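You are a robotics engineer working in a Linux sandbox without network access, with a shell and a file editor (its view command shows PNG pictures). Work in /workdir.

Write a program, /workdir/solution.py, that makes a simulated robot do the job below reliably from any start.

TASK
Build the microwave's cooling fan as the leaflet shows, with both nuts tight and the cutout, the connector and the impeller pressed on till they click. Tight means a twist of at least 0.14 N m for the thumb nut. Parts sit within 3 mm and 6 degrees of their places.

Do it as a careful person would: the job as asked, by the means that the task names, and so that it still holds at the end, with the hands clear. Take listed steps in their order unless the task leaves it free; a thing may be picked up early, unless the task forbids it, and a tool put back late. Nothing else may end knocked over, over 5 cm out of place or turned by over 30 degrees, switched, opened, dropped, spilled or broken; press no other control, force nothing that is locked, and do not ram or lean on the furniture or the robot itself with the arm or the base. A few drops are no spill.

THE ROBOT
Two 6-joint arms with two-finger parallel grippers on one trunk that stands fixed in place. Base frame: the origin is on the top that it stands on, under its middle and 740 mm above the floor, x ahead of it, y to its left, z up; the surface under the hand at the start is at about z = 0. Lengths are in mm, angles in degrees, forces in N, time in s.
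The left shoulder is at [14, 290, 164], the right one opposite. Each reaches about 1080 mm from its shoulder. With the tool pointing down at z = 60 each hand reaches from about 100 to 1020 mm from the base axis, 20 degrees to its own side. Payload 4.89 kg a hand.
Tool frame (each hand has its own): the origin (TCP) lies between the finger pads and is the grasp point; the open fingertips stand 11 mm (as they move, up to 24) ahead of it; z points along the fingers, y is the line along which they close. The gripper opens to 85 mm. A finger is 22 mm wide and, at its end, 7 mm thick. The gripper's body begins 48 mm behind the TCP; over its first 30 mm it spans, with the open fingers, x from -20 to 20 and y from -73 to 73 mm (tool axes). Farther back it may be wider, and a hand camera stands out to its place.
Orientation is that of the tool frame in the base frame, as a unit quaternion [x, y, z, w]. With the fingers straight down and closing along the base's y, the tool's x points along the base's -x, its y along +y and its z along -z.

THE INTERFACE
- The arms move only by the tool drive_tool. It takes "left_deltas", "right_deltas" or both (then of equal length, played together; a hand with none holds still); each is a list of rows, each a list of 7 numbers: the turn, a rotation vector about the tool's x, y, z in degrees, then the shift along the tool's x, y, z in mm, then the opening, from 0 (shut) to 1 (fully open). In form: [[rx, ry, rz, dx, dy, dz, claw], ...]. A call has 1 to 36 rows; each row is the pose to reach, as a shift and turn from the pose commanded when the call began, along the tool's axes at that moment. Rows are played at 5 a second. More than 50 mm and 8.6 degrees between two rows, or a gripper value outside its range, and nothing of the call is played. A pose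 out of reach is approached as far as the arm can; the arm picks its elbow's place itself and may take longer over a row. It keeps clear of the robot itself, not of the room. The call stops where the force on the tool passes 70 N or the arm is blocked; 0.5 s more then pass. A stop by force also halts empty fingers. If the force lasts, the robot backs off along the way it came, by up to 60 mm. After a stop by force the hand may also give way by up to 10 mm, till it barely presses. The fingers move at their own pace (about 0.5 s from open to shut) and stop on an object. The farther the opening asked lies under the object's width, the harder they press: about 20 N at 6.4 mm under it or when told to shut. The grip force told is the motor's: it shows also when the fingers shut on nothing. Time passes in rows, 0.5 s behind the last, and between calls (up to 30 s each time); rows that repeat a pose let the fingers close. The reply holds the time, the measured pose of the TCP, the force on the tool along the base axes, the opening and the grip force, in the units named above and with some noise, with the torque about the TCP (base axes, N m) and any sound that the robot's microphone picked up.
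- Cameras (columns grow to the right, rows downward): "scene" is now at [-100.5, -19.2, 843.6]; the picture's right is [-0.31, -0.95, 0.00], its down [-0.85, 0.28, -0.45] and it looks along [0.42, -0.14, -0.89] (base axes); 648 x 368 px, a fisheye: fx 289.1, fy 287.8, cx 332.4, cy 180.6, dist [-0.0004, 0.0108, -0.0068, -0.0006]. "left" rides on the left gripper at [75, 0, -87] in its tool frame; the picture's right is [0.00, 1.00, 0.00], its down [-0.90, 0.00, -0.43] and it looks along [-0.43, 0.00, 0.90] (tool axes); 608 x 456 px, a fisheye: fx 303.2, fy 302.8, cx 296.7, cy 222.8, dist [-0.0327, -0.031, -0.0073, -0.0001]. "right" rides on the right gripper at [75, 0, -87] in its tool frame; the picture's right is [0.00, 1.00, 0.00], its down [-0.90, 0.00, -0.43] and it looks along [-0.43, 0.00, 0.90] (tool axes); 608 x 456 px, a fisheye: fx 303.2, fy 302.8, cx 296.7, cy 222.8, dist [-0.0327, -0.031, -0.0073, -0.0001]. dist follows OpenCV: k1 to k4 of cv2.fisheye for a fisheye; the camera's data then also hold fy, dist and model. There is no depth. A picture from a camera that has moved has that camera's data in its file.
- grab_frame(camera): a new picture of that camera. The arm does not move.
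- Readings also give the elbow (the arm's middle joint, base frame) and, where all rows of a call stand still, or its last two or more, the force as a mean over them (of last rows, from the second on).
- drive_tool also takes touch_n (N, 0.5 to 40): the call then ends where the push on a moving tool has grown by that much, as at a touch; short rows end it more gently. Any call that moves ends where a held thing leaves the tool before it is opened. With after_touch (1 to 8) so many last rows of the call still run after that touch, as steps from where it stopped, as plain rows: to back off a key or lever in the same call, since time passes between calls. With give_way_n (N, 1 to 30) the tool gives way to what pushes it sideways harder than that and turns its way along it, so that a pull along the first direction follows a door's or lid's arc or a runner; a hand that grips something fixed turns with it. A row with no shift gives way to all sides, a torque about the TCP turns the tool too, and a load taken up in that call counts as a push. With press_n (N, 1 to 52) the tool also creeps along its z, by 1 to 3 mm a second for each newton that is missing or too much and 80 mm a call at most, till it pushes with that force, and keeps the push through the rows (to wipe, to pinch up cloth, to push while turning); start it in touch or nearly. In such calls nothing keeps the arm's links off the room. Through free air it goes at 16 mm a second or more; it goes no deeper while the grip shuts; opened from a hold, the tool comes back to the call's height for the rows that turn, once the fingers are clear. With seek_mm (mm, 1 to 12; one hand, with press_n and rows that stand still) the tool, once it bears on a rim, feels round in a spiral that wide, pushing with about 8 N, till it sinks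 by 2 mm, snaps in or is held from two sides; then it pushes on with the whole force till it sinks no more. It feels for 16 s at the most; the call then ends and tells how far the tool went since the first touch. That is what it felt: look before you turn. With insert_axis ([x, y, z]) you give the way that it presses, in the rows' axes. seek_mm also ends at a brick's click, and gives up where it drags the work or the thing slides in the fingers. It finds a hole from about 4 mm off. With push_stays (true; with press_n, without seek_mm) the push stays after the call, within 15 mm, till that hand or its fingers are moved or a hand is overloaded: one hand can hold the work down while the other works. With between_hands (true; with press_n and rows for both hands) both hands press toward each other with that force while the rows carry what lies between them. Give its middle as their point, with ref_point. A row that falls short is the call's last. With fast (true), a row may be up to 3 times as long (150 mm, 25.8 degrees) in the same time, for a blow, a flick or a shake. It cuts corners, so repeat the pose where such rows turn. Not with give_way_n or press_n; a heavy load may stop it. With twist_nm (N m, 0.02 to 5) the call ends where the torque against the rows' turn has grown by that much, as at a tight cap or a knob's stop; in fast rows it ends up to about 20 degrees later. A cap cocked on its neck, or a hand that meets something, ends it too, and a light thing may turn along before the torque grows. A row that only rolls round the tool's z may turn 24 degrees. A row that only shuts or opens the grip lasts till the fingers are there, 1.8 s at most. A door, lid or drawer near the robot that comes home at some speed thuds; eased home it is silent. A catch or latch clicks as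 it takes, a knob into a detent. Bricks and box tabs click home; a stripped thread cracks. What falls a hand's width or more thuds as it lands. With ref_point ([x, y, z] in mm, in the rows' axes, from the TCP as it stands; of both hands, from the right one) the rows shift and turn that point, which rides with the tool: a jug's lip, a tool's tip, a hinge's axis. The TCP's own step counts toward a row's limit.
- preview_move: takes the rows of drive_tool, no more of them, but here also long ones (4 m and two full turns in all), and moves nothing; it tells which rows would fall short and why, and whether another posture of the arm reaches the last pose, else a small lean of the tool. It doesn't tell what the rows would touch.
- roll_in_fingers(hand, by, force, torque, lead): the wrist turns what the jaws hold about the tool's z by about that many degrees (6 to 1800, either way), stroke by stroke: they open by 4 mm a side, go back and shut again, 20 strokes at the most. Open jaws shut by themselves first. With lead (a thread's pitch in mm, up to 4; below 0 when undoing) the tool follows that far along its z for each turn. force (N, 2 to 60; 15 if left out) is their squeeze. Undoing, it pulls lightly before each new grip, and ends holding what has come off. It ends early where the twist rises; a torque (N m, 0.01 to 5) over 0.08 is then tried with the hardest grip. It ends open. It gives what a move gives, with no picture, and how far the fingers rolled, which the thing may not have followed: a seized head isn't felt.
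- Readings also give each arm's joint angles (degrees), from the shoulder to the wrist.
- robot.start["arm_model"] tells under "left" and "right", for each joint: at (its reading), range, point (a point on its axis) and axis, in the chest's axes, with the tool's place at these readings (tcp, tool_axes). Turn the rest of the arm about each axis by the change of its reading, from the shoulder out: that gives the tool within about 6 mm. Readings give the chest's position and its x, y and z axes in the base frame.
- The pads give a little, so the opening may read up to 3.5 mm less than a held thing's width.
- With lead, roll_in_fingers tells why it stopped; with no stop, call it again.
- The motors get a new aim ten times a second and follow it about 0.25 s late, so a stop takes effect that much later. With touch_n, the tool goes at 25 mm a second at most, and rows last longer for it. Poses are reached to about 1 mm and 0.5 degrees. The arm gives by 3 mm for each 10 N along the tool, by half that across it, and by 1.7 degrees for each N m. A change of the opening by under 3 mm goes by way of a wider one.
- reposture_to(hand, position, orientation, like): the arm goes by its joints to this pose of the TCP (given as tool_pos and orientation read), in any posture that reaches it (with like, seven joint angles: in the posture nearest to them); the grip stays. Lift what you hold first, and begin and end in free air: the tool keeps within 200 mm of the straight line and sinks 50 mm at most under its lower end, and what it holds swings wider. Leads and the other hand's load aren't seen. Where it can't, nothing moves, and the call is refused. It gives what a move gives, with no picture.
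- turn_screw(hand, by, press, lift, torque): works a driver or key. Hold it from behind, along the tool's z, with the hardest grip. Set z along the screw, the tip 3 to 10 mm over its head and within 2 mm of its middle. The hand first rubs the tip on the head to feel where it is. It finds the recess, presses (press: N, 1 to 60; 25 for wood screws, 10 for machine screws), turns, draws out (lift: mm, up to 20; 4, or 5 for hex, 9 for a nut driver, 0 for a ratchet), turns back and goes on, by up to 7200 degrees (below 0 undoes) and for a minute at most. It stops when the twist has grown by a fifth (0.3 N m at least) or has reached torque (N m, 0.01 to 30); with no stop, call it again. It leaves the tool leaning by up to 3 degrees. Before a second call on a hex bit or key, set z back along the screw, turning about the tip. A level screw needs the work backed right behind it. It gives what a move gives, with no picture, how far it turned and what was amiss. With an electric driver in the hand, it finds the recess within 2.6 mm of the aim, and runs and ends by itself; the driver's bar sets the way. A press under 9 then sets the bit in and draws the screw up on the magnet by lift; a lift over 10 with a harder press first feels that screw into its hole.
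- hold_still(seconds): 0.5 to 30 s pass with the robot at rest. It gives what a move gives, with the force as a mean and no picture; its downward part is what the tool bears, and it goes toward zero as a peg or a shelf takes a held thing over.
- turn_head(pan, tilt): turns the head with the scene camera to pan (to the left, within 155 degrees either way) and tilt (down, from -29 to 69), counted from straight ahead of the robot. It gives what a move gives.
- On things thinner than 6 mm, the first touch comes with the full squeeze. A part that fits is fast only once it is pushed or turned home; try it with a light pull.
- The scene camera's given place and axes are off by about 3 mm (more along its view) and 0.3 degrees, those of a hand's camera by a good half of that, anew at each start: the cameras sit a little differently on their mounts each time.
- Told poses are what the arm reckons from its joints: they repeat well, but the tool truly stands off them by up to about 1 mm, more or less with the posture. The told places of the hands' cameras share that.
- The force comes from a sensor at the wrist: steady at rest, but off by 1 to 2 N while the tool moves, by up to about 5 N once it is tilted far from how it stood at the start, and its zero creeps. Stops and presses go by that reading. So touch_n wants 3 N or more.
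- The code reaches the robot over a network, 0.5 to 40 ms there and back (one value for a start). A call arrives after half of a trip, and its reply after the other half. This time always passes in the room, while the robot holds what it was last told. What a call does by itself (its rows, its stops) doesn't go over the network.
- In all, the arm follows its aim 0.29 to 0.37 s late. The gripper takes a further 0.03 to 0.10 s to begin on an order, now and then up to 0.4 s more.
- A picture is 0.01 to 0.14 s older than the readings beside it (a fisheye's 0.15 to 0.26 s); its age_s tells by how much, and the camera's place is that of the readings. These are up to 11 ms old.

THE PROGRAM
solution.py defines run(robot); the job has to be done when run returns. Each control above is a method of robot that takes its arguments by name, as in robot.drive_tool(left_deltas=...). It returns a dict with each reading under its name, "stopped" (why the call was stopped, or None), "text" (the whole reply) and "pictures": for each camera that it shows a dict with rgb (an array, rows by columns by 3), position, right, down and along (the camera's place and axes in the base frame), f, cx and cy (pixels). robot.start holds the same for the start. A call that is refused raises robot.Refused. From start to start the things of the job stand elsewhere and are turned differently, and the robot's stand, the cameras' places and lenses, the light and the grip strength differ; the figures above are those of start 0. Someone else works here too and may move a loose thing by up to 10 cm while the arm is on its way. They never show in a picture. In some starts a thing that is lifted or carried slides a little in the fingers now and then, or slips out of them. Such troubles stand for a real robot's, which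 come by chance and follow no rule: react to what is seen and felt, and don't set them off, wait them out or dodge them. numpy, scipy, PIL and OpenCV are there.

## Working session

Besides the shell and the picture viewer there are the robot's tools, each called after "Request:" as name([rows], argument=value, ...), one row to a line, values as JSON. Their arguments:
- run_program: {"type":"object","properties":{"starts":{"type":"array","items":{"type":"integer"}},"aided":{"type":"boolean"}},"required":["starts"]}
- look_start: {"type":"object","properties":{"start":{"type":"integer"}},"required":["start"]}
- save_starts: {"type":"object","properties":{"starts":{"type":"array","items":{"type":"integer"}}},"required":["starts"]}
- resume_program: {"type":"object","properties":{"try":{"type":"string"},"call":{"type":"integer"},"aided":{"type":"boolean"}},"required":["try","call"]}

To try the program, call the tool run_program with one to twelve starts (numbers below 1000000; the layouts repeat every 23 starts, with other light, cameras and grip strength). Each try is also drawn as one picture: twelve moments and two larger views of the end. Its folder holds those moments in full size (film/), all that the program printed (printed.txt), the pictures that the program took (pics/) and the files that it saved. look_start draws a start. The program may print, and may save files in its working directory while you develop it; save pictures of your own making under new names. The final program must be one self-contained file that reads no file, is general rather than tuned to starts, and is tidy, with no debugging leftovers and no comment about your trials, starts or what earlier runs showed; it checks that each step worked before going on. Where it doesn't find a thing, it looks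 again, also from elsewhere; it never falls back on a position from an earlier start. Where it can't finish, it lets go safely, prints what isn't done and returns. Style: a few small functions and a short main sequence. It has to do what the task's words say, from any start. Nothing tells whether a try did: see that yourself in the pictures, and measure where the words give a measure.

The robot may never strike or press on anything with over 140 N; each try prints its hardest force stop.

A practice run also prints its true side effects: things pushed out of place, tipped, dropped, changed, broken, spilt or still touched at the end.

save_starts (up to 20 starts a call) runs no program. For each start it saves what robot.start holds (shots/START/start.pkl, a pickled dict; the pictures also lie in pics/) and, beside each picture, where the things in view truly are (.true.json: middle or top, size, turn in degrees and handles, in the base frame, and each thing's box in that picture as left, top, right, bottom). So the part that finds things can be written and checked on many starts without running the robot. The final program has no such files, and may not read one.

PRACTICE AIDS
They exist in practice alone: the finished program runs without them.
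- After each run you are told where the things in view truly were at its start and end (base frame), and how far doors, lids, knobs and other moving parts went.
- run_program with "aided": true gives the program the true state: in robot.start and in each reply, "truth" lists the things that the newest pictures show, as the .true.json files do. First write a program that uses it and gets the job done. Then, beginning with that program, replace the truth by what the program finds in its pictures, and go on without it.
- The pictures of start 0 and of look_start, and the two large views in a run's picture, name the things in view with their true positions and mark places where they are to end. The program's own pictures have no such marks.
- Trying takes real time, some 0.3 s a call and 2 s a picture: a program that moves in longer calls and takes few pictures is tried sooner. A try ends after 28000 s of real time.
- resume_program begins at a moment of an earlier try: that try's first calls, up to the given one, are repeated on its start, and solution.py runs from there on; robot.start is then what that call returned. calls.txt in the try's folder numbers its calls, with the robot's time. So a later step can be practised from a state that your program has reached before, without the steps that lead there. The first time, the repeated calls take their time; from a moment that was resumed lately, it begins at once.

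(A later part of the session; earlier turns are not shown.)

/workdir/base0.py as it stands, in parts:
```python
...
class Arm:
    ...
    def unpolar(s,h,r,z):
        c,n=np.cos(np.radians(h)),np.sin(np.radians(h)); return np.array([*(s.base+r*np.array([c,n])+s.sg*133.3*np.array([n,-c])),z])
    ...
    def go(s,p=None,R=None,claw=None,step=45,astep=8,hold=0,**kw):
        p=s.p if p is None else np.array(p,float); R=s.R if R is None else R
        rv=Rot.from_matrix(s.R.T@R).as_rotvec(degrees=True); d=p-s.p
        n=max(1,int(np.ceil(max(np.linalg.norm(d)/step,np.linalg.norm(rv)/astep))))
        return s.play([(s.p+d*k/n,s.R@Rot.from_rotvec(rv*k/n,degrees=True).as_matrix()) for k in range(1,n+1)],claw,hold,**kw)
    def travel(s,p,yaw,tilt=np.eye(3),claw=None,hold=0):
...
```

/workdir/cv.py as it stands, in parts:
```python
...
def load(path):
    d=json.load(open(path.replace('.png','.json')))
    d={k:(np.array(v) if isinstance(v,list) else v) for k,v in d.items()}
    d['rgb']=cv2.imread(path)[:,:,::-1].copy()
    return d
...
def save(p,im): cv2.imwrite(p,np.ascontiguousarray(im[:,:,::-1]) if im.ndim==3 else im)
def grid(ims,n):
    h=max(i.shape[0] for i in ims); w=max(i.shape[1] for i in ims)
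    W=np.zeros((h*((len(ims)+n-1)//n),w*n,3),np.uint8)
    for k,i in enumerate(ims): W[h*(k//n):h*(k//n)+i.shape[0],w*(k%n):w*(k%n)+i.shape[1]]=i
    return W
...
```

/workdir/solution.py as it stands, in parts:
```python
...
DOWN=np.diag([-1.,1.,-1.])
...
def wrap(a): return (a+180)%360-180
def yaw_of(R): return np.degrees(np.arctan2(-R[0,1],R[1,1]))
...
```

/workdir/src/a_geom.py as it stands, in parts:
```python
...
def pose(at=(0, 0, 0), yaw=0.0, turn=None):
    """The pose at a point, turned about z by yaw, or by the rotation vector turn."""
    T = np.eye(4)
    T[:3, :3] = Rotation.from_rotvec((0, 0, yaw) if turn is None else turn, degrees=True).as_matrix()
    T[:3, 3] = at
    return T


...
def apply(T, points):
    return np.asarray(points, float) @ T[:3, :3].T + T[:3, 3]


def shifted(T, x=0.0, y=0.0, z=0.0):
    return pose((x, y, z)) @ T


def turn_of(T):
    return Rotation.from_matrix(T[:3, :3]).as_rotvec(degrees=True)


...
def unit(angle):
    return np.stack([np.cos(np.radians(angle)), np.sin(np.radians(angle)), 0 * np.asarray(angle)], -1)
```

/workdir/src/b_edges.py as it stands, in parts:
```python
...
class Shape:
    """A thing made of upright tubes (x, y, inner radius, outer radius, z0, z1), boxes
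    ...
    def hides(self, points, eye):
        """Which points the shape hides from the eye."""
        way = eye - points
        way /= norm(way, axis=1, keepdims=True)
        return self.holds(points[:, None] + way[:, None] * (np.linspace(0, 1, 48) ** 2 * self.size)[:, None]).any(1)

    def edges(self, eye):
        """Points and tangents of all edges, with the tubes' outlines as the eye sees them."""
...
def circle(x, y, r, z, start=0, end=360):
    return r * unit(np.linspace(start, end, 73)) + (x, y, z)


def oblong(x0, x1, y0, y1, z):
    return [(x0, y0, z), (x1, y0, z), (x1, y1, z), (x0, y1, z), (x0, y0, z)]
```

Request:
run_program(starts=[14], aided=true)

```text
start 14: the program ran to its end; ended at 65 s after 73 calls; force stops 0; side effects: none; picture: runs/006_start14/film.png
truly, at the start (base frame, mm): stator middle [506.0, 421.0, 17.0], turned 179.0 degrees; rotor middle [234.0, 443.0, 38.0], turned 110.0 degrees; bearing bridge middle [92.0, 83.0, 4.0], turned 11.0 degrees; bronze bush middle [301.0, 569.0, 6.0], turned -152.0 degrees; bearing bridge middle [105.0, 253.0, 4.0], turned 152.0 degrees; bronze bush middle [251.0, 537.0, 6.0], turned -173.0 degrees; nylon spacer middle [455.0, 33.0, 6.0], turned 168.0 degrees; nylon spacer middle [317.0, 213.0, 6.0], turned 142.0 degrees; nylon spacer middle [283.0, 489.0, 6.0], turned 176.0 degrees; fan shroud middle [243.0, -426.0, 52.0], turned -111.0 degrees; thumb nut middle [404.0, 172.0, 8.0], turned -157.0 degrees; thumb nut middle [251.0, -159.0, 8.0], turned -133.0 degrees; thermal cutout middle [411.0, -189.0, 9.0], turned -113.0 degrees; motor connector middle [454.0, 132.0, 9.0], turned -106.0 degrees; impeller middle [172.0, -44.0, 20.0], turned -46.0 degrees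; leaflet middle [599.0, -43.0, 133.0], turned -85.0 degrees
truly, at the end (base frame, mm): stator middle [506.0, 421.0, 17.0], turned 179.0 degrees; rotor middle [234.0, 443.0, 38.0], turned 110.0 degrees; bearing bridge middle [92.0, 83.0, 4.0], turned 11.0 degrees; bronze bush middle [301.0, 569.0, 6.0], turned -152.0 degrees; bearing bridge middle [105.0, 253.0, 4.0], turned 152.0 degrees; bronze bush middle [251.0, 537.0, 6.0], turned -173.0 degrees; nylon spacer middle [455.0, 33.0, 6.0], turned 168.0 degrees; nylon spacer middle [317.0, 213.0, 6.0], turned 142.0 degrees; nylon spacer middle [283.0, 489.0, 6.0], turned 176.0 degrees; fan shroud middle [282.0, -543.0, 52.0], turned -93.0 degrees; thumb nut middle [404.0, 172.0, 8.0], turned -157.0 degrees; thumb nut middle [251.0, -159.0, 8.0], turned -133.0 degrees; thermal cutout middle [411.0, -189.0, 9.0], turned -113.0 degrees; motor connector middle [454.0, 132.0, 9.0], turned -106.0 degrees; impeller middle [172.0, -44.0, 20.0], turned -46.0 degrees; motor rest middle [414.0, 317.0, 13.0], turned -99.0 degrees
 posture reaches the last pose from here)')]
[192, -441] [(-180, 'oes with the tool turned by [-11.0, 11.0, 0.0] degrees about the base axes)'), (-135, '154.0 mm and 0.0 degrees; no clear posture reaches the last pose from here)'), (-90, ' 43.0 mm and 4.0 degrees; no clear posture reaches the last pose from here)'), (-45, 'oes with the tool turned by [-11.0, 11.0, 0.0] degrees about the base axes)'), (0, 'y 5.0 mm and 1.0 degrees; no clear posture reaches the last pose from here)'), (45, ' 10.0 mm and 3.0 degrees; no clear posture reaches the last pose from here)')]
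[133, -295] [(-180, ' 95.0 mm and 0.0 degrees; no clear posture reaches the last pose from here)'), (-135, 'every row is in reach'), (-90, 'every row is in reach'), (-45, '124.0 mm and 0.0 degrees; no clear posture reaches the last pose from here)'), (0, ' 95.0 mm and 0.0 degrees; no clear posture reaches the last pose from here)'), (45, 'does with the tool turned by [-15.0, 0.0, 0.0] degrees about the base axes)')]
   >> stopped in row 7 (left hand): the force on the tool changed by as much as was asked; the commanded pose now lies on the row's line, as far along as the tool got
1 85.1 [479.7 199.7  26.6] [0.3, -0.4, -0.2]
   >> stopped in row 9 (left hand): the force on the tool changed by as much as was asked; the commanded pose now lies on the row's line, as far along as the tool got
0.6 51.1 [480.2 200.7  20.8] [-0.4, -0.3, 1.3]
   >> stopped in row 8 (left hand): the force on the tool changed by as much as was asked; the commanded pose now lies on the row's line, as far along as the tool got
0.3 25.3 [480.3 199.4  23.8] [-0.4, 0.2, 0.6]
   >> stopped in row 8 (left hand): the force on the tool changed by as much as was asked; the commanded pose now lies on the row's line, as far along as the tool got
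0.15 12.3 [479.8 200.1  24.2] [0.2, 0.0, 1.1]
   >> stopped in row 8 (left hand): the force on the tool changed by as much as was asked; the commanded pose now lies on the row's line, as far along as the tool got
0 0.0 [480.1 200.1  23.9] [0.0, 0.1, 1.0]
[479.2 200.3 100. ]
[480.2 200.  100.1]
[480.2 200.  100.1]
[479.1 200.3  99.8]
[480.2 199.1 100. ]
0.2 [480.  200.   99.6] [0.001, 1.0, 0.0, -0.001]
0.4 [481.4 200.  100.6] [0.001, 1.0, 0.0, -0.001]
0.6 [480.1 199.1  99.9] [-0.004, 1.0, 0.0, 0.004]
0.8 [481.1 199.   99.8] [0.001, 1.0, 0.0, -0.001]
1 [481.1 199.   99.8] [0.001, 1.0, 0.0, -0.001]
0.5 [480.2 200.1 100.6] [0.001, 1.0, 0.0, -0.001]
0 [480.1 200.1  99.7] [0.001, 1.0, 0.0, -0.001]
```

```bash
cd /workdir; head -14 runs/006_start14/printed.txt | cut -c1-700; python3 -c "
from cv import *
import glob
fs=sorted(glob.glob('runs/006_start14/pics/*_scene.png'))
save('v/a.png',grid([load(f)['rgb'] for f in fs[:6]],3))
"
```

```text
   >> the right upper arm leant on something, up to 5 N
-60 [-60.1, 1.7, 0.0, 80.5, 82.0, 89.8, -0.1] [[251.0, -443.0, 52.0]]
   >> the right upper arm leant on something, up to 11 N
-90 [-90.1, 1.5, 0.0, 80.8, 82.2, 89.9, -0.1] [[276.0, -504.0, 52.0]]
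   >> the right upper arm leant on something, up to 8 N
-120 [-120.1, 1.3, 0.0, 81.0, 82.4, 90.0, -0.1] [[282.0, -541.0, 52.0]]
-160 [-160.0, 1.4, 0.0, 81.0, 82.5, 90.2, 0.0] [[282.0, -543.0, 52.0]]
{'stopped': None, 'text': 'left hand would fall short: row 1, 2 (row 1: the arm would meet the other arm; short by 33.0 mm and 3.0 degrees; no clear posture reaches the last pose from here)', 'left hand would fall short': 'row 1, 2 (row 1: the arm would meet the other arm; short by 33.0 mm and 3.0 degrees; no clear posture reaches the last pose from here)', 'truth': [{'name': 'stator', 'centre': [506.0, 421.0, 17.0], 'size': [76.0, 79.0, 37.0], 'yaw': 179.0, 'tilt': 9, 'foot_top_z': [-8.0, 43.0]}, {'name': 'rotor', 'centre': [234.0, 443.0, 38.0], 'size': [30.0, 30.0, 76.0], 'yaw': 110.0, 'tilt': 0, 'foot_top_z': [0.0, 76.0]}, {'name': 'bearing bridge', 'centre': [92.0, 83.0, 4.0], 'size': [7
every row is in reach
left hand would fall short: row 2 (row 2: the arm would meet the other arm; short by 110.0 mm and 0.0 degrees; no clear posture reaches the last pose from here; it does with the tool turned by [-21.0, -21.0, 0.0] degrees about the base axes)
[130, -313] [(-180, '159.0 mm and 0.0 degrees; no clear posture reaches the last pose from here)'), (-135, 'es with the tool turned by [-11.0, -11.0, 0.0] degrees about the base axes)'), (-90, 'es with the tool turned by [-11.0, -11.0, 0.0] degrees about the base axes)'), (-45, '166.0 mm and 0.0 degrees; no clear posture reaches the last pose from here)'), (0, '159.0 mm and 0.0 degrees; no clear posture reaches the last pose from here)'), (45, 'es with the tool turned by [-21.0, -21.0, 0.0] degrees about the base axes)')]
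[77, -312] [(-180, ' 13.0 mm and 6.0 degrees; no clear posture reaches the last pose from here)'), (-135, '122.0 mm and 0.0 degrees; no clear posture reaches the last pose from here)'), (-90, 'es with the tool turned by [-21.0, -21.0, 0.0] degrees about the base axes)'), (-45, '173.0 mm and 0.0 degrees; no clear posture reaches the last pose from here)'), (0, ' 15.0 mm and 3.0 degrees; no clear posture reaches the last pose from here)'), (45, '137.0 mm and 0.0 degrees; no clear posture reaches the last pose from here)')]
[171, -397] [(-180, ' does with the tool turned by [0.0, 30.0, 0.0] degrees about the base axes)'), (-135, '133.0 mm and 0.0 degrees; no clear posture reaches the last pose from here)'), (-90, ' 30.0 mm and 3.0 degrees; no clear posture reaches the last pose from here)'), (-45, ' 38.0 mm and 2.0 degrees; no clear posture reaches the last pose from here)'), (0, '148.0 mm and 0.0 degrees; no clear posture reaches the last pose from here)'), (45, '147.0 mm and 0.0 degrees; no clear posture reaches the last pose from here)')]
[192, -441] [(-180, 'oes with the tool turned by [-11.0, 11.0, 0.0] degrees about the base axes)'), (-135, '154.0 mm and 0.0 degrees; no clear posture reaches the last pose from here)'), (-90, ' 43.0 mm and 4.0 degrees; no clear posture reaches the last pose from here)'), (-45, 'oes with the tool turned by [-11.0, 11.0, 0.0] degrees about the base axes)'), (0, 'y 5.0 mm and 1.0 degrees; no clear posture reaches the last pose from here)'), (45, ' 10.0 mm and 3.0 degrees; no clear posture reaches the last pose from here)')]
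```

View /workdir/v/a.png

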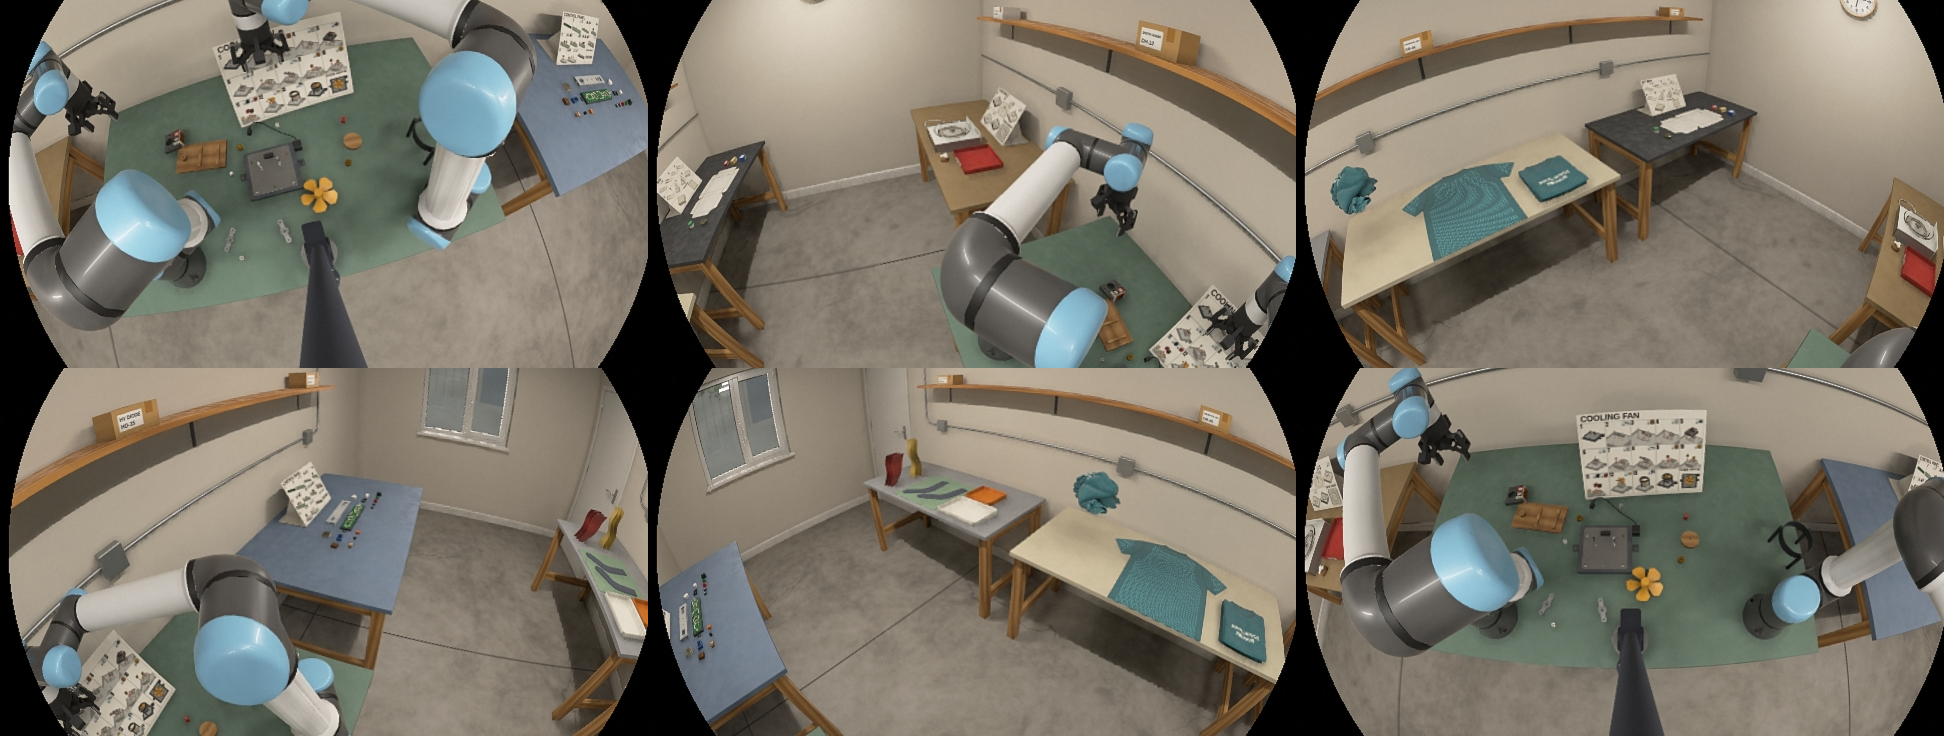

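```bash
cd /workdir
cat base0.py > solution.py; cat >> solution.py <<'E'
def run(robot):
    L=Arm(robot,'left'); Rr=Arm(robot,'right')
    Rr.travel(Rr.unpolar(-40,500,400),-40)
    L.travel([295,-90,150],-90,hold=2)
    np.set_printoptions(precision=1,suppress=True,linewidth=150)
    p0=L.p.copy()
    def show(t): print(t,L.mp-L.p,(Rot.from_matrix(L.mR@L.R.T).as_rotvec(degrees=True)),L.rep['left_joint angles'])
    for k in range(14): L.go(p0+[.2*k,0,0]); show('x%.1f'%(.2*k))
    for k in range(14): L.go(p0+[2.6-.2*k,0,0]); show('x%.1f'%(2.6-.2*k))
    for k in range(8): L.go(p0+[0,0,-1*k]); show('z%d'%k)
    for k in range(6): L.go(p0+[0,0,20]); L.go(p0+[0,0,0],step=[45,5,2][k%3],hold=3*(k//3)); show('back')
    for k in range(4): L.go(hold=5); show('hold')
E
```

```text
(no output)
```

Request:
run_program(starts=[3])

```text
start 3: the program ran to its end; ended at 63 s after 54 calls; force stops 0; side effects: none; picture: runs/007_start3/film.png
truly, at the start (base frame, mm): stator middle [306.0, 209.0, 19.0], turned 137.0 degrees; rotor middle [419.0, 119.0, 48.0], turned 169.0 degrees; bearing bridge middle [113.0, 284.0, 4.0], turned 85.0 degrees; bearing bridge middle [182.0, 244.0, 4.0], turned 127.0 degrees; bronze bush middle [534.0, 268.0, 6.0], turned -70.0 degrees; nylon spacer middle [146.0, 5.0, 6.0], turned -89.0 degrees; nylon spacer middle [406.0, -20.0, 6.0], turned 9.0 degrees; nylon spacer middle [207.0, 63.0, 6.0], turned -19.0 degrees; nylon spacer middle [406.0, 237.0, 6.0], turned -143.0 degrees; fan shroud middle [190.0, -587.0, 52.0], turned 83.0 degrees; thumb nut middle [273.0, -269.0, 8.0], turned 63.0 degrees; thermal cutout middle [139.0, -302.0, 9.0], turned -1.0 degrees; motor connector middle [415.0, -162.0, 9.0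], turned -102.0 degrees; impeller middle [441.0, -449.0, 20.0], turned 10.0 degrees; motor rest middle [392.0, 102.0, 13.0], turned -88.0 degrees; leaflet middle [609.0, -116.0, 133.0], turned -90.0 degrees
truly, at the end (base frame, mm): stator middle [306.0, 209.0, 19.0], turned 137.0 degrees; rotor middle [419.0, 119.0, 48.0], turned 169.0 degrees; bearing bridge middle [113.0, 284.0, 4.0], turned 85.0 degrees; bearing bridge middle [182.0, 244.0, 4.0], turned 127.0 degrees; bronze bush middle [534.0, 268.0, 6.0], turned -70.0 degrees; nylon spacer middle [146.0, 5.0, 6.0], turned -89.0 degrees; nylon spacer middle [406.0, -20.0, 6.0], turned 9.0 degrees; nylon spacer middle [207.0, 63.0, 6.0], turned -19.0 degrees; nylon spacer middle [406.0, 237.0, 6.0], turned -143.0 degrees; fan shroud middle [190.0, -587.0, 52.0], turned 83.0 degrees; thumb nut middle [273.0, -269.0, 8.0], turned 63.0 degrees; thermal cutout middle [139.0, -302.0, 9.0], turned -1.0 degrees; motor connector middle [415.0, -162.0, 9.0], turned -102.0 degrees; impeller middle [441.0, -449.0, 20.0], turned 10.0 degrees; motor lead middle [416.0, -216.0, 7.0]; motor rest middle [392.0, 102.0, 13.0], turned -88.0 degrees
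 89.9, -38.8]
x2.4 [0.2 0.  0.1] [0.  0.2 0. ] [51.2, 13.7, 0.0, 104.4, 118.0, 89.9, -38.8]
x2.2 [0.4 0.  0.1] [0.  0.2 0. ] [51.2, 13.7, 0.0, 104.4, 118.0, 89.9, -38.8]
x2.0 [0.6 0.  0.1] [0.  0.2 0. ] [51.2, 13.7, 0.0, 104.4, 118.0, 89.9, -38.8]
x1.8 [ 0.2 -0.8  0.4] [0.  0.2 0. ] [51.3, 13.8, 0.0, 104.3, 118.0, 89.9, -38.7]
x1.6 [ 0.4 -0.8  0.4] [0.  0.2 0. ] [51.3, 13.8, 0.0, 104.3, 118.0, 89.9, -38.7]
x1.4 [ 0.6 -0.8  0.4] [0.  0.2 0. ] [51.3, 13.8, 0.0, 104.3, 118.0, 89.9, -38.7]
x1.2 [ 0.1 -0.6  0.3] [0.  0.2 0. ] [51.3, 13.7, 0.0, 104.4, 118.1, 89.9, -38.7]
x1.0 [ 0.3 -0.6  0.3] [0.  0.2 0. ] [51.3, 13.7, 0.0, 104.4, 118.1, 89.9, -38.7]
x0.8 [ 0.5 -0.6  0.3] [0.  0.2 0. ] [51.3, 13.7, 0.0, 104.4, 118.1, 89.9, -38.7]
x0.6 [ 0.7 -0.6  0.3] [0.  0.2 0. ] [51.3, 13.7, 0.0, 104.4, 118.1, 89.9, -38.7]
x0.4 [ 0.9 -0.5  0.3] [0.  0.2 0. ] [51.3, 13.7, 0.0, 104.4, 118.1, 89.9, -38.7]
x0.2 [ 1.1 -0.5  0.3] [0.  0.2 0. ] [51.3, 13.7, 0.0, 104.4, 118.1, 89.9, -38.7]
x0.0 [ 0.2 -0.8  0.2] [0.  0.2 0. ] [51.4, 13.7, 0.0, 104.5, 118.1, 89.9, -38.6]
z0 [ 0.3 -0.8  0.1] [0.  0.2 0. ] [51.4, 13.7, 0.0, 104.5, 118.1, 89.9, -38.6]
z1 [ 0.5 -0.6  0. ] [0.  0.2 0. ] [51.4, 13.7, 0.0, 104.5, 118.2, 89.9, -38.6]
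z2 [ 0.3 -0.6 -0.1] [0.  0.2 0. ] [51.4, 13.8, 0.0, 104.6, 118.4, 89.9, -38.6]
z3 [ 0.4 -0.7 -0.2] [0.  0.2 0. ] [51.4, 13.9, 0.0, 104.7, 118.5, 89.9, -38.6]
z4 [ 0.1 -0.6  0. ] [0.  0.2 0. ] [51.4, 13.9, 0.0, 104.8, 118.7, 89.9, -38.6]
z5 [ 0.1 -0.4  0.2] [0.  0.2 0. ] [51.4, 14.0, 0.0, 104.8, 118.8, 89.9, -38.6]
z6 [ 0.4 -0.7  0.1] [0.  0.2 0. ] [51.4, 14.1, 0.0, 104.9, 118.9, 89.9, -38.6]
z7 [ 0.4 -0.5 -0.2] [0.  0.2 0. ] [51.4, 14.1, 0.0, 105.0, 119.1, 89.9, -38.6]
back [ 0.5 -0.7  0.5] [0.  0.2 0. ] [51.4, 13.7, 0.0, 104.4, 118.0, 89.9, -38.6]
back [ 0.2 -0.6  0.4] [0.  0.2 0. ] [51.4, 13.6, 0.0, 104.4, 118.0, 89.9, -38.6]
back [ 0.1 -0.4  0.3] [0.  0.2 0. ] [51.4, 13.6, 0.0, 104.5, 118.1, 89.9, -38.6]
back [ 0.2 -0.5  0.8] [0.  0.2 0. ] [51.4, 13.6, 0.0, 104.4, 118.0, 89.9, -38.6]
back [ 0.7 -0.7  0.3] [0.  0.2 0. ] [51.4, 13.7, 0.0, 104.4, 118.0, 89.9, -38.6]
back [ 0.4 -0.3  0.3] [0.  0.2 0. ] [51.4, 13.6, 0.0, 104.4, 118.0, 89.9, -38.6]
hold [ 0.5 -0.3  0.3] [0.  0.2 0. ] [51.4, 13.6, 0.0, 104.4, 118.0, 89.9, -38.6]
hold [ 0.5 -0.3  0.3] [0.  0.2 0. ] [51.4, 13.6, 0.0, 104.4, 118.0, 89.9, -38.6]
hold [ 0.5 -0.3  0.4] [0.  0.2 0. ] [51.4, 13.6, 0.0, 104.4, 118.0, 89.9, -38.6]
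hold [ 0.5 -0.3  0.4] [0.  0.2 0. ] [51.4, 13.6, 0.0, 104.4, 118.0, 89.9, -38.6]
```

```bash
cd /workdir; cat runs/007*/printed.txt | cut -c1-110
```

```text
x0.0 [ 0.3 -0.6  0.4] [0.  0.2 0. ] [51.4, 13.6, 0.0, 104.4, 118.0, 89.9, -38.6]
x0.2 [ 0.1 -0.6  0.4] [0.  0.2 0. ] [51.4, 13.7, 0.0, 104.4, 118.0, 89.9, -38.6]
x0.4 [-0.1 -0.6  0.4] [0.  0.2 0. ] [51.4, 13.7, 0.0, 104.4, 118.0, 89.9, -38.6]
x0.6 [-0.3 -0.6  0.4] [0.  0.2 0. ] [51.4, 13.7, 0.0, 104.4, 118.0, 89.9, -38.6]
x0.8 [-0.5 -0.6  0.4] [0.  0.2 0. ] [51.4, 13.7, 0.0, 104.4, 118.0, 89.9, -38.6]
x1.0 [ 0.3 -0.2  0.3] [0.  0.2 0. ] [51.3, 13.7, 0.0, 104.4, 118.0, 89.9, -38.7]
x1.2 [ 0.1 -0.2  0.4] [0.  0.2 0. ] [51.3, 13.7, 0.0, 104.4, 118.0, 89.9, -38.7]
x1.4 [-0.1 -0.2  0.4] [0.  0.2 0. ] [51.3, 13.7, 0.0, 104.4, 118.0, 89.9, -38.7]
x1.6 [-0.3 -0.2  0.4] [0.  0.2 0. ] [51.3, 13.7, 0.0, 104.4, 118.0, 89.9, -38.7]
x1.8 [ 0.2 -0.6  0.2] [0.  0.2 0. ] [51.3, 13.8, 0.0, 104.3, 118.0, 89.9, -38.7]
x2.0 [-0.  -0.7  0.3] [0.  0.2 0. ] [51.3, 13.8, 0.0, 104.3, 118.0, 89.9, -38.7]
x2.2 [-0.2 -0.7  0.3] [0.  0.2 0. ] [51.3, 13.8, 0.0, 104.3, 118.0, 89.9, -38.7]
x2.4 [-0.4 -0.7  0.3] [0.  0.2 0. ] [51.3, 13.8, 0.0, 104.3, 118.0, 89.9, -38.7]
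x2.6 [-0.   0.   0.2] [0.  0.2 0. ] [51.2, 13.7, 0.0, 104.4, 118.0, 89.9, -38.8]
x2.6 [-0.   0.   0.1] [0.  0.2 0. ] [51.2, 13.7, 0.0, 104.4, 118.0, 89.9, -38.8]
x2.4 [0.2 0.  0.1] [0.  0.2 0. ] [51.2, 13.7, 0.0, 104.4, 118.0, 89.9, -38.8]
x2.2 [0.4 0.  0.1] [0.  0.2 0. ] [51.2, 13.7, 0.0, 104.4, 118.0, 89.9, -38.8]
x2.0 [0.6 0.  0.1] [0.  0.2 0. ] [51.2, 13.7, 0.0, 104.4, 118.0, 89.9, -38.8]
x1.8 [ 0.2 -0.8  0.4] [0.  0.2 0. ] [51.3, 13.8, 0.0, 104.3, 118.0, 89.9, -38.7]
x1.6 [ 0.4 -0.8  0.4] [0.  0.2 0. ] [51.3, 13.8, 0.0, 104.3, 118.0, 89.9, -38.7]
x1.4 [ 0.6 -0.8  0.4] [0.  0.2 0. ] [51.3, 13.8, 0.0, 104.3, 118.0, 89.9, -38.7]
x1.2 [ 0.1 -0.6  0.3] [0.  0.2 0. ] [51.3, 13.7, 0.0, 104.4, 118.1, 89.9, -38.7]
x1.0 [ 0.3 -0.6  0.3] [0.  0.2 0. ] [51.3, 13.7, 0.0, 104.4, 118.1, 89.9, -38.7]
x0.8 [ 0.5 -0.6  0.3] [0.  0.2 0. ] [51.3, 13.7, 0.0, 104.4, 118.1, 89.9, -38.7]
x0.6 [ 0.7 -0.6  0.3] [0.  0.2 0. ] [51.3, 13.7, 0.0, 104.4, 118.1, 89.9, -38.7]
x0.4 [ 0.9 -0.5  0.3] [0.  0.2 0. ] [51.3, 13.7, 0.0, 104.4, 118.1, 89.9, -38.7]
x0.2 [ 1.1 -0.5  0.3] [0.  0.2 0. ] [51.3, 13.7, 0.0, 104.4, 118.1, 89.9, -38.7]
x0.0 [ 0.2 -0.8  0.2] [0.  0.2 0. ] [51.4, 13.7, 0.0, 104.5, 118.1, 89.9, -38.6]
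z0 [ 0.3 -0.8  0.1] [0.  0.2 0. ] [51.4, 13.7, 0.0, 104.5, 118.1, 89.9, -38.6]
z1 [ 0.5 -0.6  0. ] [0.  0.2 0. ] [51.4, 13.7, 0.0, 104.5, 118.2, 89.9, -38.6]
z2 [ 0.3 -0.6 -0.1] [0.  0.2 0. ] [51.4, 13.8, 0.0, 104.6, 118.4, 89.9, -38.6]
z3 [ 0.4 -0.7 -0.2] [0.  0.2 0. ] [51.4, 13.9, 0.0, 104.7, 118.5, 89.9, -38.6]
z4 [ 0.1 -0.6  0. ] [0.  0.2 0. ] [51.4, 13.9, 0.0, 104.8, 118.7, 89.9, -38.6]
z5 [ 0.1 -0.4  0.2] [0.  0.2 0. ] [51.4, 14.0, 0.0, 104.8, 118.8, 89.9, -38.6]
z6 [ 0.4 -0.7  0.1] [0.  0.2 0. ] [51.4, 14.1, 0.0, 104.9, 118.9, 89.9, -38.6]
z7 [ 0.4 -0.5 -0.2] [0.  0.2 0. ] [51.4, 14.1, 0.0, 105.0, 119.1, 89.9, -38.6]
back [ 0.5 -0.7  0.5] [0.  0.2 0. ] [51.4, 13.7, 0.0, 104.4, 118.0, 89.9, -38.6]
back [ 0.2 -0.6  0.4] [0.  0.2 0. ] [51.4, 13.6, 0.0, 104.4, 118.0, 89.9, -38.6]
back [ 0.1 -0.4  0.3] [0.  0.2 0. ] [51.4, 13.6, 0.0, 104.5, 118.1, 89.9, -38.6]
back [ 0.2 -0.5  0.8] [0.  0.2 0. ] [51.4, 13.6, 0.0, 104.4, 118.0, 89.9, -38.6]
back [ 0.7 -0.7  0.3] [0.  0.2 0. ] [51.4, 13.7, 0.0, 104.4, 118.0, 89.9, -38.6]
back [ 0.4 -0.3  0.3] [0.  0.2 0. ] [51.4, 13.6, 0.0, 104.4, 118.0, 89.9, -38.6]
hold [ 0.5 -0.3  0.3] [0.  0.2 0. ] [51.4, 13.6, 0.0, 104.4, 118.0, 89.9, -38.6]
hold [ 0.5 -0.3  0.3] [0.  0.2 0. ] [51.4, 13.6, 0.0, 104.4, 118.0, 89.9, -38.6]
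hold [ 0.5 -0.3  0.4] [0.  0.2 0. ] [51.4, 13.6, 0.0, 104.4, 118.0, 89.9, -38.6]
hold [ 0.5 -0.3  0.4] [0.  0.2 0. ] [51.4, 13.6, 0.0, 104.4, 118.0, 89.9, -38.6]
```

```bash
cd /workdir
cat >> src/b_edges.py <<'E'
def fingertip(opening):
    """How far the fingertips stand ahead of the tool's origin."""
    return np.sqrt(57.15 ** 2 - (opening / 2 - 4.9) ** 2) - 32.8


def gripper_boxes(opening):
    """Boxes round the pads, the fingers, their links and the palm, in the tool frame."""
    y, tip = opening / 2, fingertip(opening)
    half = [(11, y, y + 7.5, tip - 38, tip), (11, y + 7, y + 14, tip - 45, tip - 18), (14, y, y + 32, tip - 58, tip - 33),
            (20, y / 2, y / 2 + 50, -62, tip - 50), (24, 0, 60, -80, -48)]
    return [(-x, x, *sorted((s * y0, s * y1)), z0, z1) for x, y0, y1, z0, z1 in half for s in (1, -1)]


def corners(box):
    return np.array([(x, y, z) for x in box[:2] for y in box[2:4] for z in box[4:]], float)


class View:
    """A fisheye picture with the camera's pose and a mask of the pixels that the gripper leaves free."""

    def __init__(self, picture, mount=np.eye(4), tool=None, opening=0):
        self.lens = {key: picture[key] for key in ("f", "fy", "cx", "cy", "dist")}
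        self.image = cv2.GaussianBlur(picture["rgb"].astype(np.float32), (0, 0), 0.6)
        axes = Rotation.from_matrix(np.stack([picture[key] for key in ("right", "down", "along")], 1))
        self.told = pose(picture["position"], turn=axes.as_rotvec(degrees=True))
        self.camera = self.told @ mount
        self.free = np.zeros(self.image.shape[:2], np.uint8)
        cv2.circle(self.free, (int(picture["cx"]), int(picture["cy"])), int(0.47 * self.free.shape[1]), 1, -1)
        self.free[:3] = self.free[-3:] = 0
        if tool is not None:
            self.free[-50:] = 0
            for box in gripper_boxes(opening):
                hull = cv2.convexHull(self.pixels(apply(tool, corners(box))).round().astype(np.int32))
                cv2.fillConvexPoly(self.free, hull, 0)

    def bend(self, angle):
        return np.polyval([*self.lens["dist"][::-1], 1], angle ** 2)

    def pixels(self, points):
        x, y, z = np.moveaxis(apply(inv(self.camera), points), -1, 0)
        r = np.hypot(x, y) + 1e-9
        angle = np.minimum(np.arctan2(r, z), 1.4)
        scale = angle * self.bend(angle) / r
        lens = self.lens
        return np.stack([lens["cx"] + lens["f"] * scale * x, lens["cy"] + lens["fy"] * scale * y], -1)

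    def rays(self, pixels):
        lens = self.lens
        xy = (np.asarray(pixels, float) - (lens["cx"], lens["cy"])) / (lens["f"], lens["fy"])
        angle = r = norm(xy, axis=-1, keepdims=True) + 1e-9
        for _ in range(10):
            angle = r / self.bend(np.minimum(angle, 1.2))
        return np.concatenate([xy * np.sin(angle) / r, np.cos(angle)], -1) @ self.camera[:3, :3].T

    def sees(self, pixels):
        return read(self.free, pixels, cv2.INTER_NEAREST) > 0


def read(image, pixels, how=cv2.INTER_LINEAR):
    """The image's values at a list or a table of pixels."""
    table = pixels.astype(np.float32).reshape(len(pixels), -1, 2)
    return cv2.remap(image, table, None, how).reshape(pixels.shape[:-1] + image.shape[2:])


def seek_edges(image, pixels, normals, reach):
    """For each pixel: how far along its normal the likeliest edge lies, and how clear that is (0 to 1)."""
    steps = np.arange(-reach - 1, reach + 1.01, 0.5)
    across = pixels[:, None] + steps[:, None] * normals[:, None]
    along = normals[:, None, ::-1] * (1, -1)
    profile = sum(read(image, across + d * along, cv2.INTER_CUBIC) for d in (-1, 0, 1)) / 3
    slope = norm(profile[:, 2:] - profile[:, :-2], axis=2)
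    before, here, after, steps = slope[:, :-2], slope[:, 1:-1], slope[:, 2:], steps[2:-2]
    merit = ((here >= before) & (here > after)) * np.sqrt(here) * np.exp(-(steps / reach) ** 2)
    best = np.arange(len(pixels)), merit.argmax(1)
    a, b, c = before[best], here[best], after[best]
    found = merit[best] > 0
    offset = steps[best[1]] + 0.25 * (a - c) / np.minimum(a - 2 * b + c, -1e-6)
    return found * offset, found * b ** 2 / (b ** 2 + 8 ** 2)


def edge_terms(shape, T, view, reach, covers):
    """Edge offsets in one view, their weights, and their slopes by a motion of the thing and of the camera."""
    eye = view.camera[:3, 3]
    points, tangents = shape.edges(apply(inv(T), eye))
    shown = view.sees(view.pixels(apply(T, points)))
    for cover, at in [(shape, T), *covers]:
        shown[shown] = ~cover.hides(apply(inv(at) @ T, points[shown]), apply(inv(at), eye))
    if shown.sum() < 3:
        return np.zeros(0), np.zeros(0), np.zeros((0, 12))
    points, tangents = apply(T, points[shown]), tangents[shown] @ T[:3, :3].T
    pixels = view.pixels(points)
    slopes = np.stack([view.pixels(points + 0.01 * axis) - pixels for axis in np.eye(3)], 2) / 0.01
    along = np.einsum("nij,nj->ni", slopes, tangents)
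    normals = along[:, ::-1] * (1, -1) / (norm(along, axis=1, keepdims=True) + 1e-9)
    offsets, weights = seek_edges(view.image, pixels, normals, reach)
    pull = np.einsum("ni,nij->nj", normals, slopes)

    def by_motion(frame):
        local = pull @ frame[:3, :3]
        return np.hstack([local, np.radians(np.cross(apply(inv(frame), points), local))])

    return offsets, weights, np.hstack([by_motion(T), -by_motion(view.camera)])


def fit(shape, T, views, spread, reaches=(6, 4, 3, 2, 1.5, 1.5), covers=(), pivot=np.eye(4)):
    """Moves the pose T till the shape's edges lie on those in the views; returns it with the share of edges met.
    The spread tells how far it may shift and turn in the frame T @ pivot. With six figures more, the views'
    cameras are corrected on their mount too."""
    stiffness = 1 / np.r_[spread, np.zeros(12 - len(spread))].clip(1e-4) ** 2
    total, lever = np.zeros(12), np.eye(12)
    back = inv(pivot)[:3, :3]
    lever[:3, :3] = lever[3:6, 3:6] = back.T
    lever[:3, 3:6] = np.radians(np.cross(pivot[:3, 3], back).T)
    for reach in reaches:
        offsets, weights, slopes = map(np.concatenate, zip(*(edge_terms(shape, T, v, reach, covers) for v in views)))
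        slopes, step = slopes @ lever, np.zeros(12)
        for _ in range(4):
            trust = weights / (1 + ((offsets - slopes @ step) / (0.3 * reach)) ** 2) ** 2
            step = np.linalg.solve(slopes.T @ (slopes * trust[:, None]) + np.diag(stiffness),
                                   slopes.T @ (trust * offsets) - stiffness * total)
        total += step
        T = T @ pivot @ pose(step[:3], turn=step[3:6]) @ inv(pivot)
        for view in views if len(spread) > 6 else ():
            view.camera = view.camera @ pose(step[6:9], turn=step[9:])
    return T, np.sum(weights * (abs(offsets) < 1)) / max(len(offsets), 20)


E
cat > src/c_parts.py <<'E'
# ---------------------------------------------------------------- the fan's parts, each with its origin under its axis

PLATE_OUTLINE = np.vstack([circle(x, y, 8, 18.8, a, a + 90) for x, y, a in
                           ((58, 62, 0), (-70, 62, 90), (-70, -62, 180), (58, -62, 270))] + [[(66, 62, 18.8)]])
BASE = Shape(boxes=[(-87, 75, -85, 85, 0, 16), (34.5, 48.5, -16, 16, 18.8, 29.7)], lines=[PLATE_OUTLINE], step=3)
BRIDGE = Shape([(0, 0, 7.3, 12.5, 0, 8), (0, 30, 2.8, 8, 4, 8), (0, -30, 2.8, 8, 4, 8)],
               [(-7, 7, 10, 26.5, 4, 8), (-7, 7, -26.5, -10, 4, 8)])
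BUSH = Shape([(0, 0, 2.6, 7, 0, 12)], step=1)
SPACER = Shape([(0, 0, 2.7, 6, 0, 12)], step=1)
STATOR = Shape(boxes=[(-22, 50, -38, 38, 0, 16), (25.3, 56.3, 22.4, 25, -8.5, 23.7), (25.3, 56.3, -25, -22.4, -8.5, 23.7),
                      (27, 54, -22.6, 22.6, -6, 23.7), (29.7, 52.5, 2.5, 20.5, 23.7, 28), (29.7, 52.5, -20.5, -2.5, 23.7, 28)],
               lines=[circle(0, 0, 15.7, 16), circle(0, 30, 2.85, 16), circle(0, -30, 2.85, 16),
                      oblong(31.8, 50.4, 4.6, 18.4, 28), oblong(31.8, 50.4, -18.4, -4.6, 28)], step=2)
ROTOR = Shape([(0, 0, 0, 2.5, 0, 76), (0, 0, 0, 14.4, 17, 33.2), (0, 0, 0, 7.3, 33.2, 43)])
NUT = Shape([(0, 0, 2.6, 10, 4, 15)], step=1)
CUTOUT = Shape(boxes=[(-9, 9, -6.5, 6.5, 0, 17)], step=1)
CONNECTOR = Shape(boxes=[(-9, 9, -6.5, 6.5, 0, 17), (8.9, 16.2, -2, 2, 12, 16)], step=1)
IMPELLER = Shape([(0, 0, 0, 13, 10, 40)])
LEGS = 66.6 * unit(np.array([180, 60, -60]))
SHROUD = Shape([(0, 0, 58.7, 61.5, 78, 104)] + [(x, y, 0, 6.5, 0, 104) for x, y, _ in LEGS], step=3)


E
cat > src/e_hand.py <<'E'
# ---------------------------------------------------------------- the hands

OFFSET = 133.3  # how far the wrist stands to the side of the plane in which an arm folds
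WRIST = (0, 0, -242)  # the wrist's centre in the tool frame


class Trouble(Exception):
    """A step did not work out."""


def line(A, B, step=42.0):
    """Poses from A to B along a straight line, no farther apart than a row may be."""
    shift, turn = B[:3, 3] - A[:3, 3], turn_of(inv(A) @ B)
    count = int(max(norm(shift) / step, norm(turn) / 7.5)) + 1
    return [shifted(A @ pose(turn=turn * k / count), *(shift * k / count)) for k in range(1, count + 1)]


class Hand:
    """One arm with its gripper and its camera."""

    def __init__(self, robot, name):
        self.robot, self.name = robot, name
        self.side = 1 if name == "left" else -1
        self.foot = np.array(robot.start["arm_model"][name]["point"][0][:2])
        self.mount = np.eye(4)
        self.base = None
        self.note(robot.start)
        self.aim = self.opening

    def note(self, reply):
        self.reply = reply
        turn = Rotation.from_quat(reply[self.name + "_orientation"]).as_rotvec(degrees=True)
        self.tool = pose(reply[self.name + "_tool_pos"], turn=turn)
        self.opening = reply[self.name + "_opening"]
        self.force = np.array(reply[self.name + "_wrist_force"])
        return reply

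    def rows(self, poses):
        deltas = [inv(self.tool) @ T for T in poses]
        claw = np.clip(self.aim / 85, 0, 1)
        return {self.name + "_deltas": [[*map(float, (*turn_of(D), *D[:3, 3], claw))] for D in deltas]}

    def drive(self, poses, opening=None, **options):
        """Plays the poses; tells whether the hand got through them all."""
        self.aim = self.aim if opening is None else opening
        for k in range(0, len(poses), 36):
            reply = self.note(self.robot.drive_tool(**self.rows(poses[k:k + 36]), **options))
            if reply["stopped"] or "out of reach" in reply["text"]:
                return False
        return True

    def move(self, goal, opening=None, step=42.0, **options):
        return self.drive(line(self.tool, goal, step), opening, **options)

    def grip(self, opening, rows=3):
        self.drive([self.tool] * rows, opening)

    def can_reach(self, poses):
        picked = poses[::-1][::len(poses) // 36 + 1][::-1]
        return "every row is in reach" in self.robot.preview_move(**self.rows(picked))["text"]

    def look(self):
        self.drive([self.tool])
        picture = self.robot.grab_frame(camera=self.name)["pictures"][self.name]
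        return View(picture, self.mount, self.tool, self.opening)

    def stance(self, T):
        """A tool pose as the arm's heading, the wrist's reach and height, its roll, and the tool's lean."""
        x, y, z = apply(T, WRIST) - (*self.foot, 0)
        reach = np.sqrt(max(x * x + y * y - OFFSET ** 2, 1))
        heading = np.degrees(np.arctan2(y, x) + self.side * np.arctan2(OFFSET, reach))
        heading = wrap(heading - 30 * self.side) + 30 * self.side
        yaw = yaw_of(T)
        return np.array([heading, reach, z, wrap(yaw - heading), *turn_of(pose(yaw=-yaw) @ T @ DOWN)])

    def tool_at(self, stance):
        heading, reach, z, roll, *lean = stance
        wrist = (*self.foot, z) + reach * unit(heading) + OFFSET * unit(heading - 90 * self.side)
        return pose(wrist, heading + roll) @ pose(turn=lean) @ DOWN @ inv(pose(WRIST))

    def sweep(self, A, B):
        """Poses from A to B that swing round the arm's foot and keep the wrist off its stops."""
        a, b = self.stance(A), self.stance(B)
        fine = [self.tool_at(a + f * (b - a)) for f in np.linspace(0, 1, 9)]
        steps = [inv(P) @ Q for P, Q in zip(fine, fine[1:])]
        count = int(8 * max(max(norm(D[:3, 3]) / 44, norm(turn_of(D)) / 7.8) for D in steps)) + 1
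        return [self.tool_at(a + k / count * (b - a)) for k in range(1, count + 1)]

    def route(self, goal, height):
        """Poses that rise to the height, swing over the goal and sink to it."""
        up, over = (shifted(T, z=max(height - T[2, 3], 0)) for T in (self.tool, goal))
        rise = line(self.tool, up) if up[2, 3] > self.tool[2, 3] + 1 else []
        return rise + self.sweep(up, over) + line(over, goal)

    def travel(self, goal, height=190, opening=None):
        if not self.drive(self.route(goal, height), opening):
            raise Trouble(f"the {self.name} arm did not get through")


E
cat > mk.sh <<'E'
#!/bin/bash
cd /workdir; cat src/[a-y]_*.py "$@" > solution.py; python3 -m py_compile solution.py
E
chmod +x mk.sh
cat > dev.py <<'E'
import pickle, os
np.set_printoptions(precision=2,suppress=True,linewidth=170)
def extra(rep): return ' / '.join(l for l in rep['text'].split('\n') if not l.startswith(('time','left_','right_','chest','head','left joints','right joints')))
def ps(T): return f"{T[:3,3]} yaw {yaw_of(T):.1f} lean {turn_of(pose(yaw=-yaw_of(T))@T@(DOWN if T[2,2]<0 else np.eye(4)))[:2]}"
class Spy:
    def __init__(s,r): s.r=r; s.start=r.start; s.Refused=r.Refused; s.n=0; s.truth=r.start.get('truth',[])
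    def __getattr__(s,k):
        def f(**kw):
            rep=getattr(s.r,k)(**kw); s.n+=1
            if 'truth' in rep: s.truth=rep['truth']
            e=extra(rep) if k not in('grab_frame','preview_move') else ''
            if e: print(f'   [{s.n}]',e.replace("; the commanded pose now lies on the row's line, as far along as the tool got",'').replace('the force on the tool changed by as much as was asked','touch')[:420])
            return rep
        return f
_k=[0]
def show(tag,shape,T,views,S=300,covers=()):
    ims=[]
    for v in views:
        eye=apply(inv(T),v.camera[:3,3]); P,_=shape.edges(eye); uv=v.pixels(apply(T,P[~shape.hides(P,eye)]))
        lo=uv.min(0); hi=uv.max(0); sz=(hi-lo).max()*1.2+24; lo=(lo+hi)/2-sz/2; k=S/sz
        M=np.array([[k,0,-lo[0]*k],[0,k,-lo[1]*k]])
        im=cv2.warpAffine(v.image.clip(0,255).astype(np.uint8),M,(S,S),flags=cv2.INTER_CUBIC)
        for p,ok in zip(uv,v.sees(uv)): cv2.circle(im,tuple(((p-lo)*k*8).astype(int).tolist()),5,(0,255,255) if ok else (255,0,255),-1,shift=3)
        im=im[::-1,::-1].copy(); cv2.putText(im,tag,(3,14),0,.45,(255,255,0)); ims.append(im)
    os.makedirs('fits',exist_ok=True); _k[0]+=1
    cv2.imwrite(f'fits/{_k[0]:03d}_{tag.split()[0]}.png',np.hstack(ims)[:,:,::-1])
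E
cat > t1.py <<'E'
def down(x,y,z,yaw): return pose((x,y,z),yaw)@DOWN
def calibrate(hand,guess):
    h=hand.stance(down(*guess[:2,3],130,0))[0]; views=[]
    for roll,z in ((-135,125),(-45,150),(45,125),(135,150)):
        hand.travel(down(*guess[:2,3],z,h+roll),120 if views else 190,85); views.append(hand.look())
    T,q=fit(BASE,guess,views,(9,9,.5,0,0,3),(12,8,6,4,3))
    T,q=fit(BASE,T,views,(3,3,.7,.1,.1,1,2,2,2,.25,.25,.25),(4,3,2,2,1.5,1.5))
    hand.mount=inv(views[0].told)@views[0].camera; hand.base=T
    print('cal',hand.name,ps(T),'%.2f'%q,hand.mount[:3,3],turn_of(hand.mount)); show('base',BASE,T,views)
def park(hand):
    hand.travel(hand.tool_at([35*hand.side,560,640,0,0,0,0]),300)
def pick(hand,shape,T,grip,width,yaw,spread=(4,4,1,0,0,0),gap=14):
    G=lambda T: T@pose(grip,yaw)@DOWN@pose((0,0,-fingertip(width)))
    H=shifted(G(T),z=shape.points[:,2].max()-grip[2]+20); views=[]
    roll=hand.stance(H)[3]
    hand.travel(H@pose(yaw=70*np.sign(roll)),190,85); views.append(hand.look())
    hand.travel(H,0); views.append(hand.look())
    T,q=fit(shape,T,views,spread,(10,6,4,3,2,1.5,1.5)); print('seen',ps(T),'%.2f'%q); show('seen',shape,T,views)
    hand.move(shifted(G(T),z=15),min(85,width+gap)); hand.grip(hand.aim,2)
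    hand.move(G(T),step=4,touch_n=6); hand.grip(0,5)
    held=inv(hand.tool)@T; print('grip',hand.opening,hand.reply[hand.name+'_grasp_force'],hand.force,ps(held@DOWN))
    hand.move(shifted(hand.tool,z=50),step=12)
    return held
def inhand(hand,shape,held,spread=(1,1,.2,.5,.5,2)):
    v=hand.look(); pivot=inv(held)@pose((0,0,fingertip(hand.opening)-4))
    T,q=fit(shape,hand.tool@held,[v],spread,pivot=pivot); show('held',shape,T,[v])
    new=inv(hand.tool)@T; print('held',ps(new@DOWN),'%.2f'%q,'change',new[:3,3]-held[:3,3],turn_of(new@inv(held)))
    return new
def rel(hand,held): return ps(inv(hand.base)@hand.tool@held)+f' F {hand.force} open {hand.opening}'
def run(robot):
    robot=Spy(robot); L,R=Hand(robot,'left'),Hand(robot,'right')
    park(R); calibrate(L,pose((294,-121,0),0))
    h=L
    held=pick(h,SPACER,pose((207,63,0),-90),(0,0,3),12,0)
    stud=h.base@pose((0,30,0),-90)
    h.travel(stud@pose((0,0,92))@inv(held)); held=inhand(h,SPACER,held)
    for dx,dy in ((0,0),(.5,0),(1,0),(1.5,0),(2,0),(-.5,0),(-1,0),(-1.5,0),(-2,0),(0,.5),(0,1),(0,1.5),(0,-.5),(0,-1),(0,-1.5),(0,-2)):
        for k in range(2): h.move(shifted(stud,dx,dy,85)@inv(held))
        a=(inv(h.base)@h.tool@held)[:3,3]-(0,30,0)
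        h.move(shifted(h.tool,z=-14),step=2,touch_n=5); print(dx,dy,a,rel(h,held))
        h.move(shifted(h.tool,z=88-(h.tool@held)[2,3]))
    held=inhand(h,SPACER,held)
    for dx,dy in ((2,0),(0,3)):
        h.move(shifted(stud,dx,dy,85)@inv(held))
        h.move(shifted(h.tool,z=-8),step=2,touch_n=4); print(dx,dy,rel(h,held))
        h.drive([h.tool]*2,press_n=8,seek_mm=4); print(rel(h,held), h.reply['time'])
        h.move(shifted(h.tool,z=88-(h.tool@held)[2,3])); held=inhand(h,SPACER,held)
E
./mk.sh dev.py t1.py
```

```text
(no output)
```

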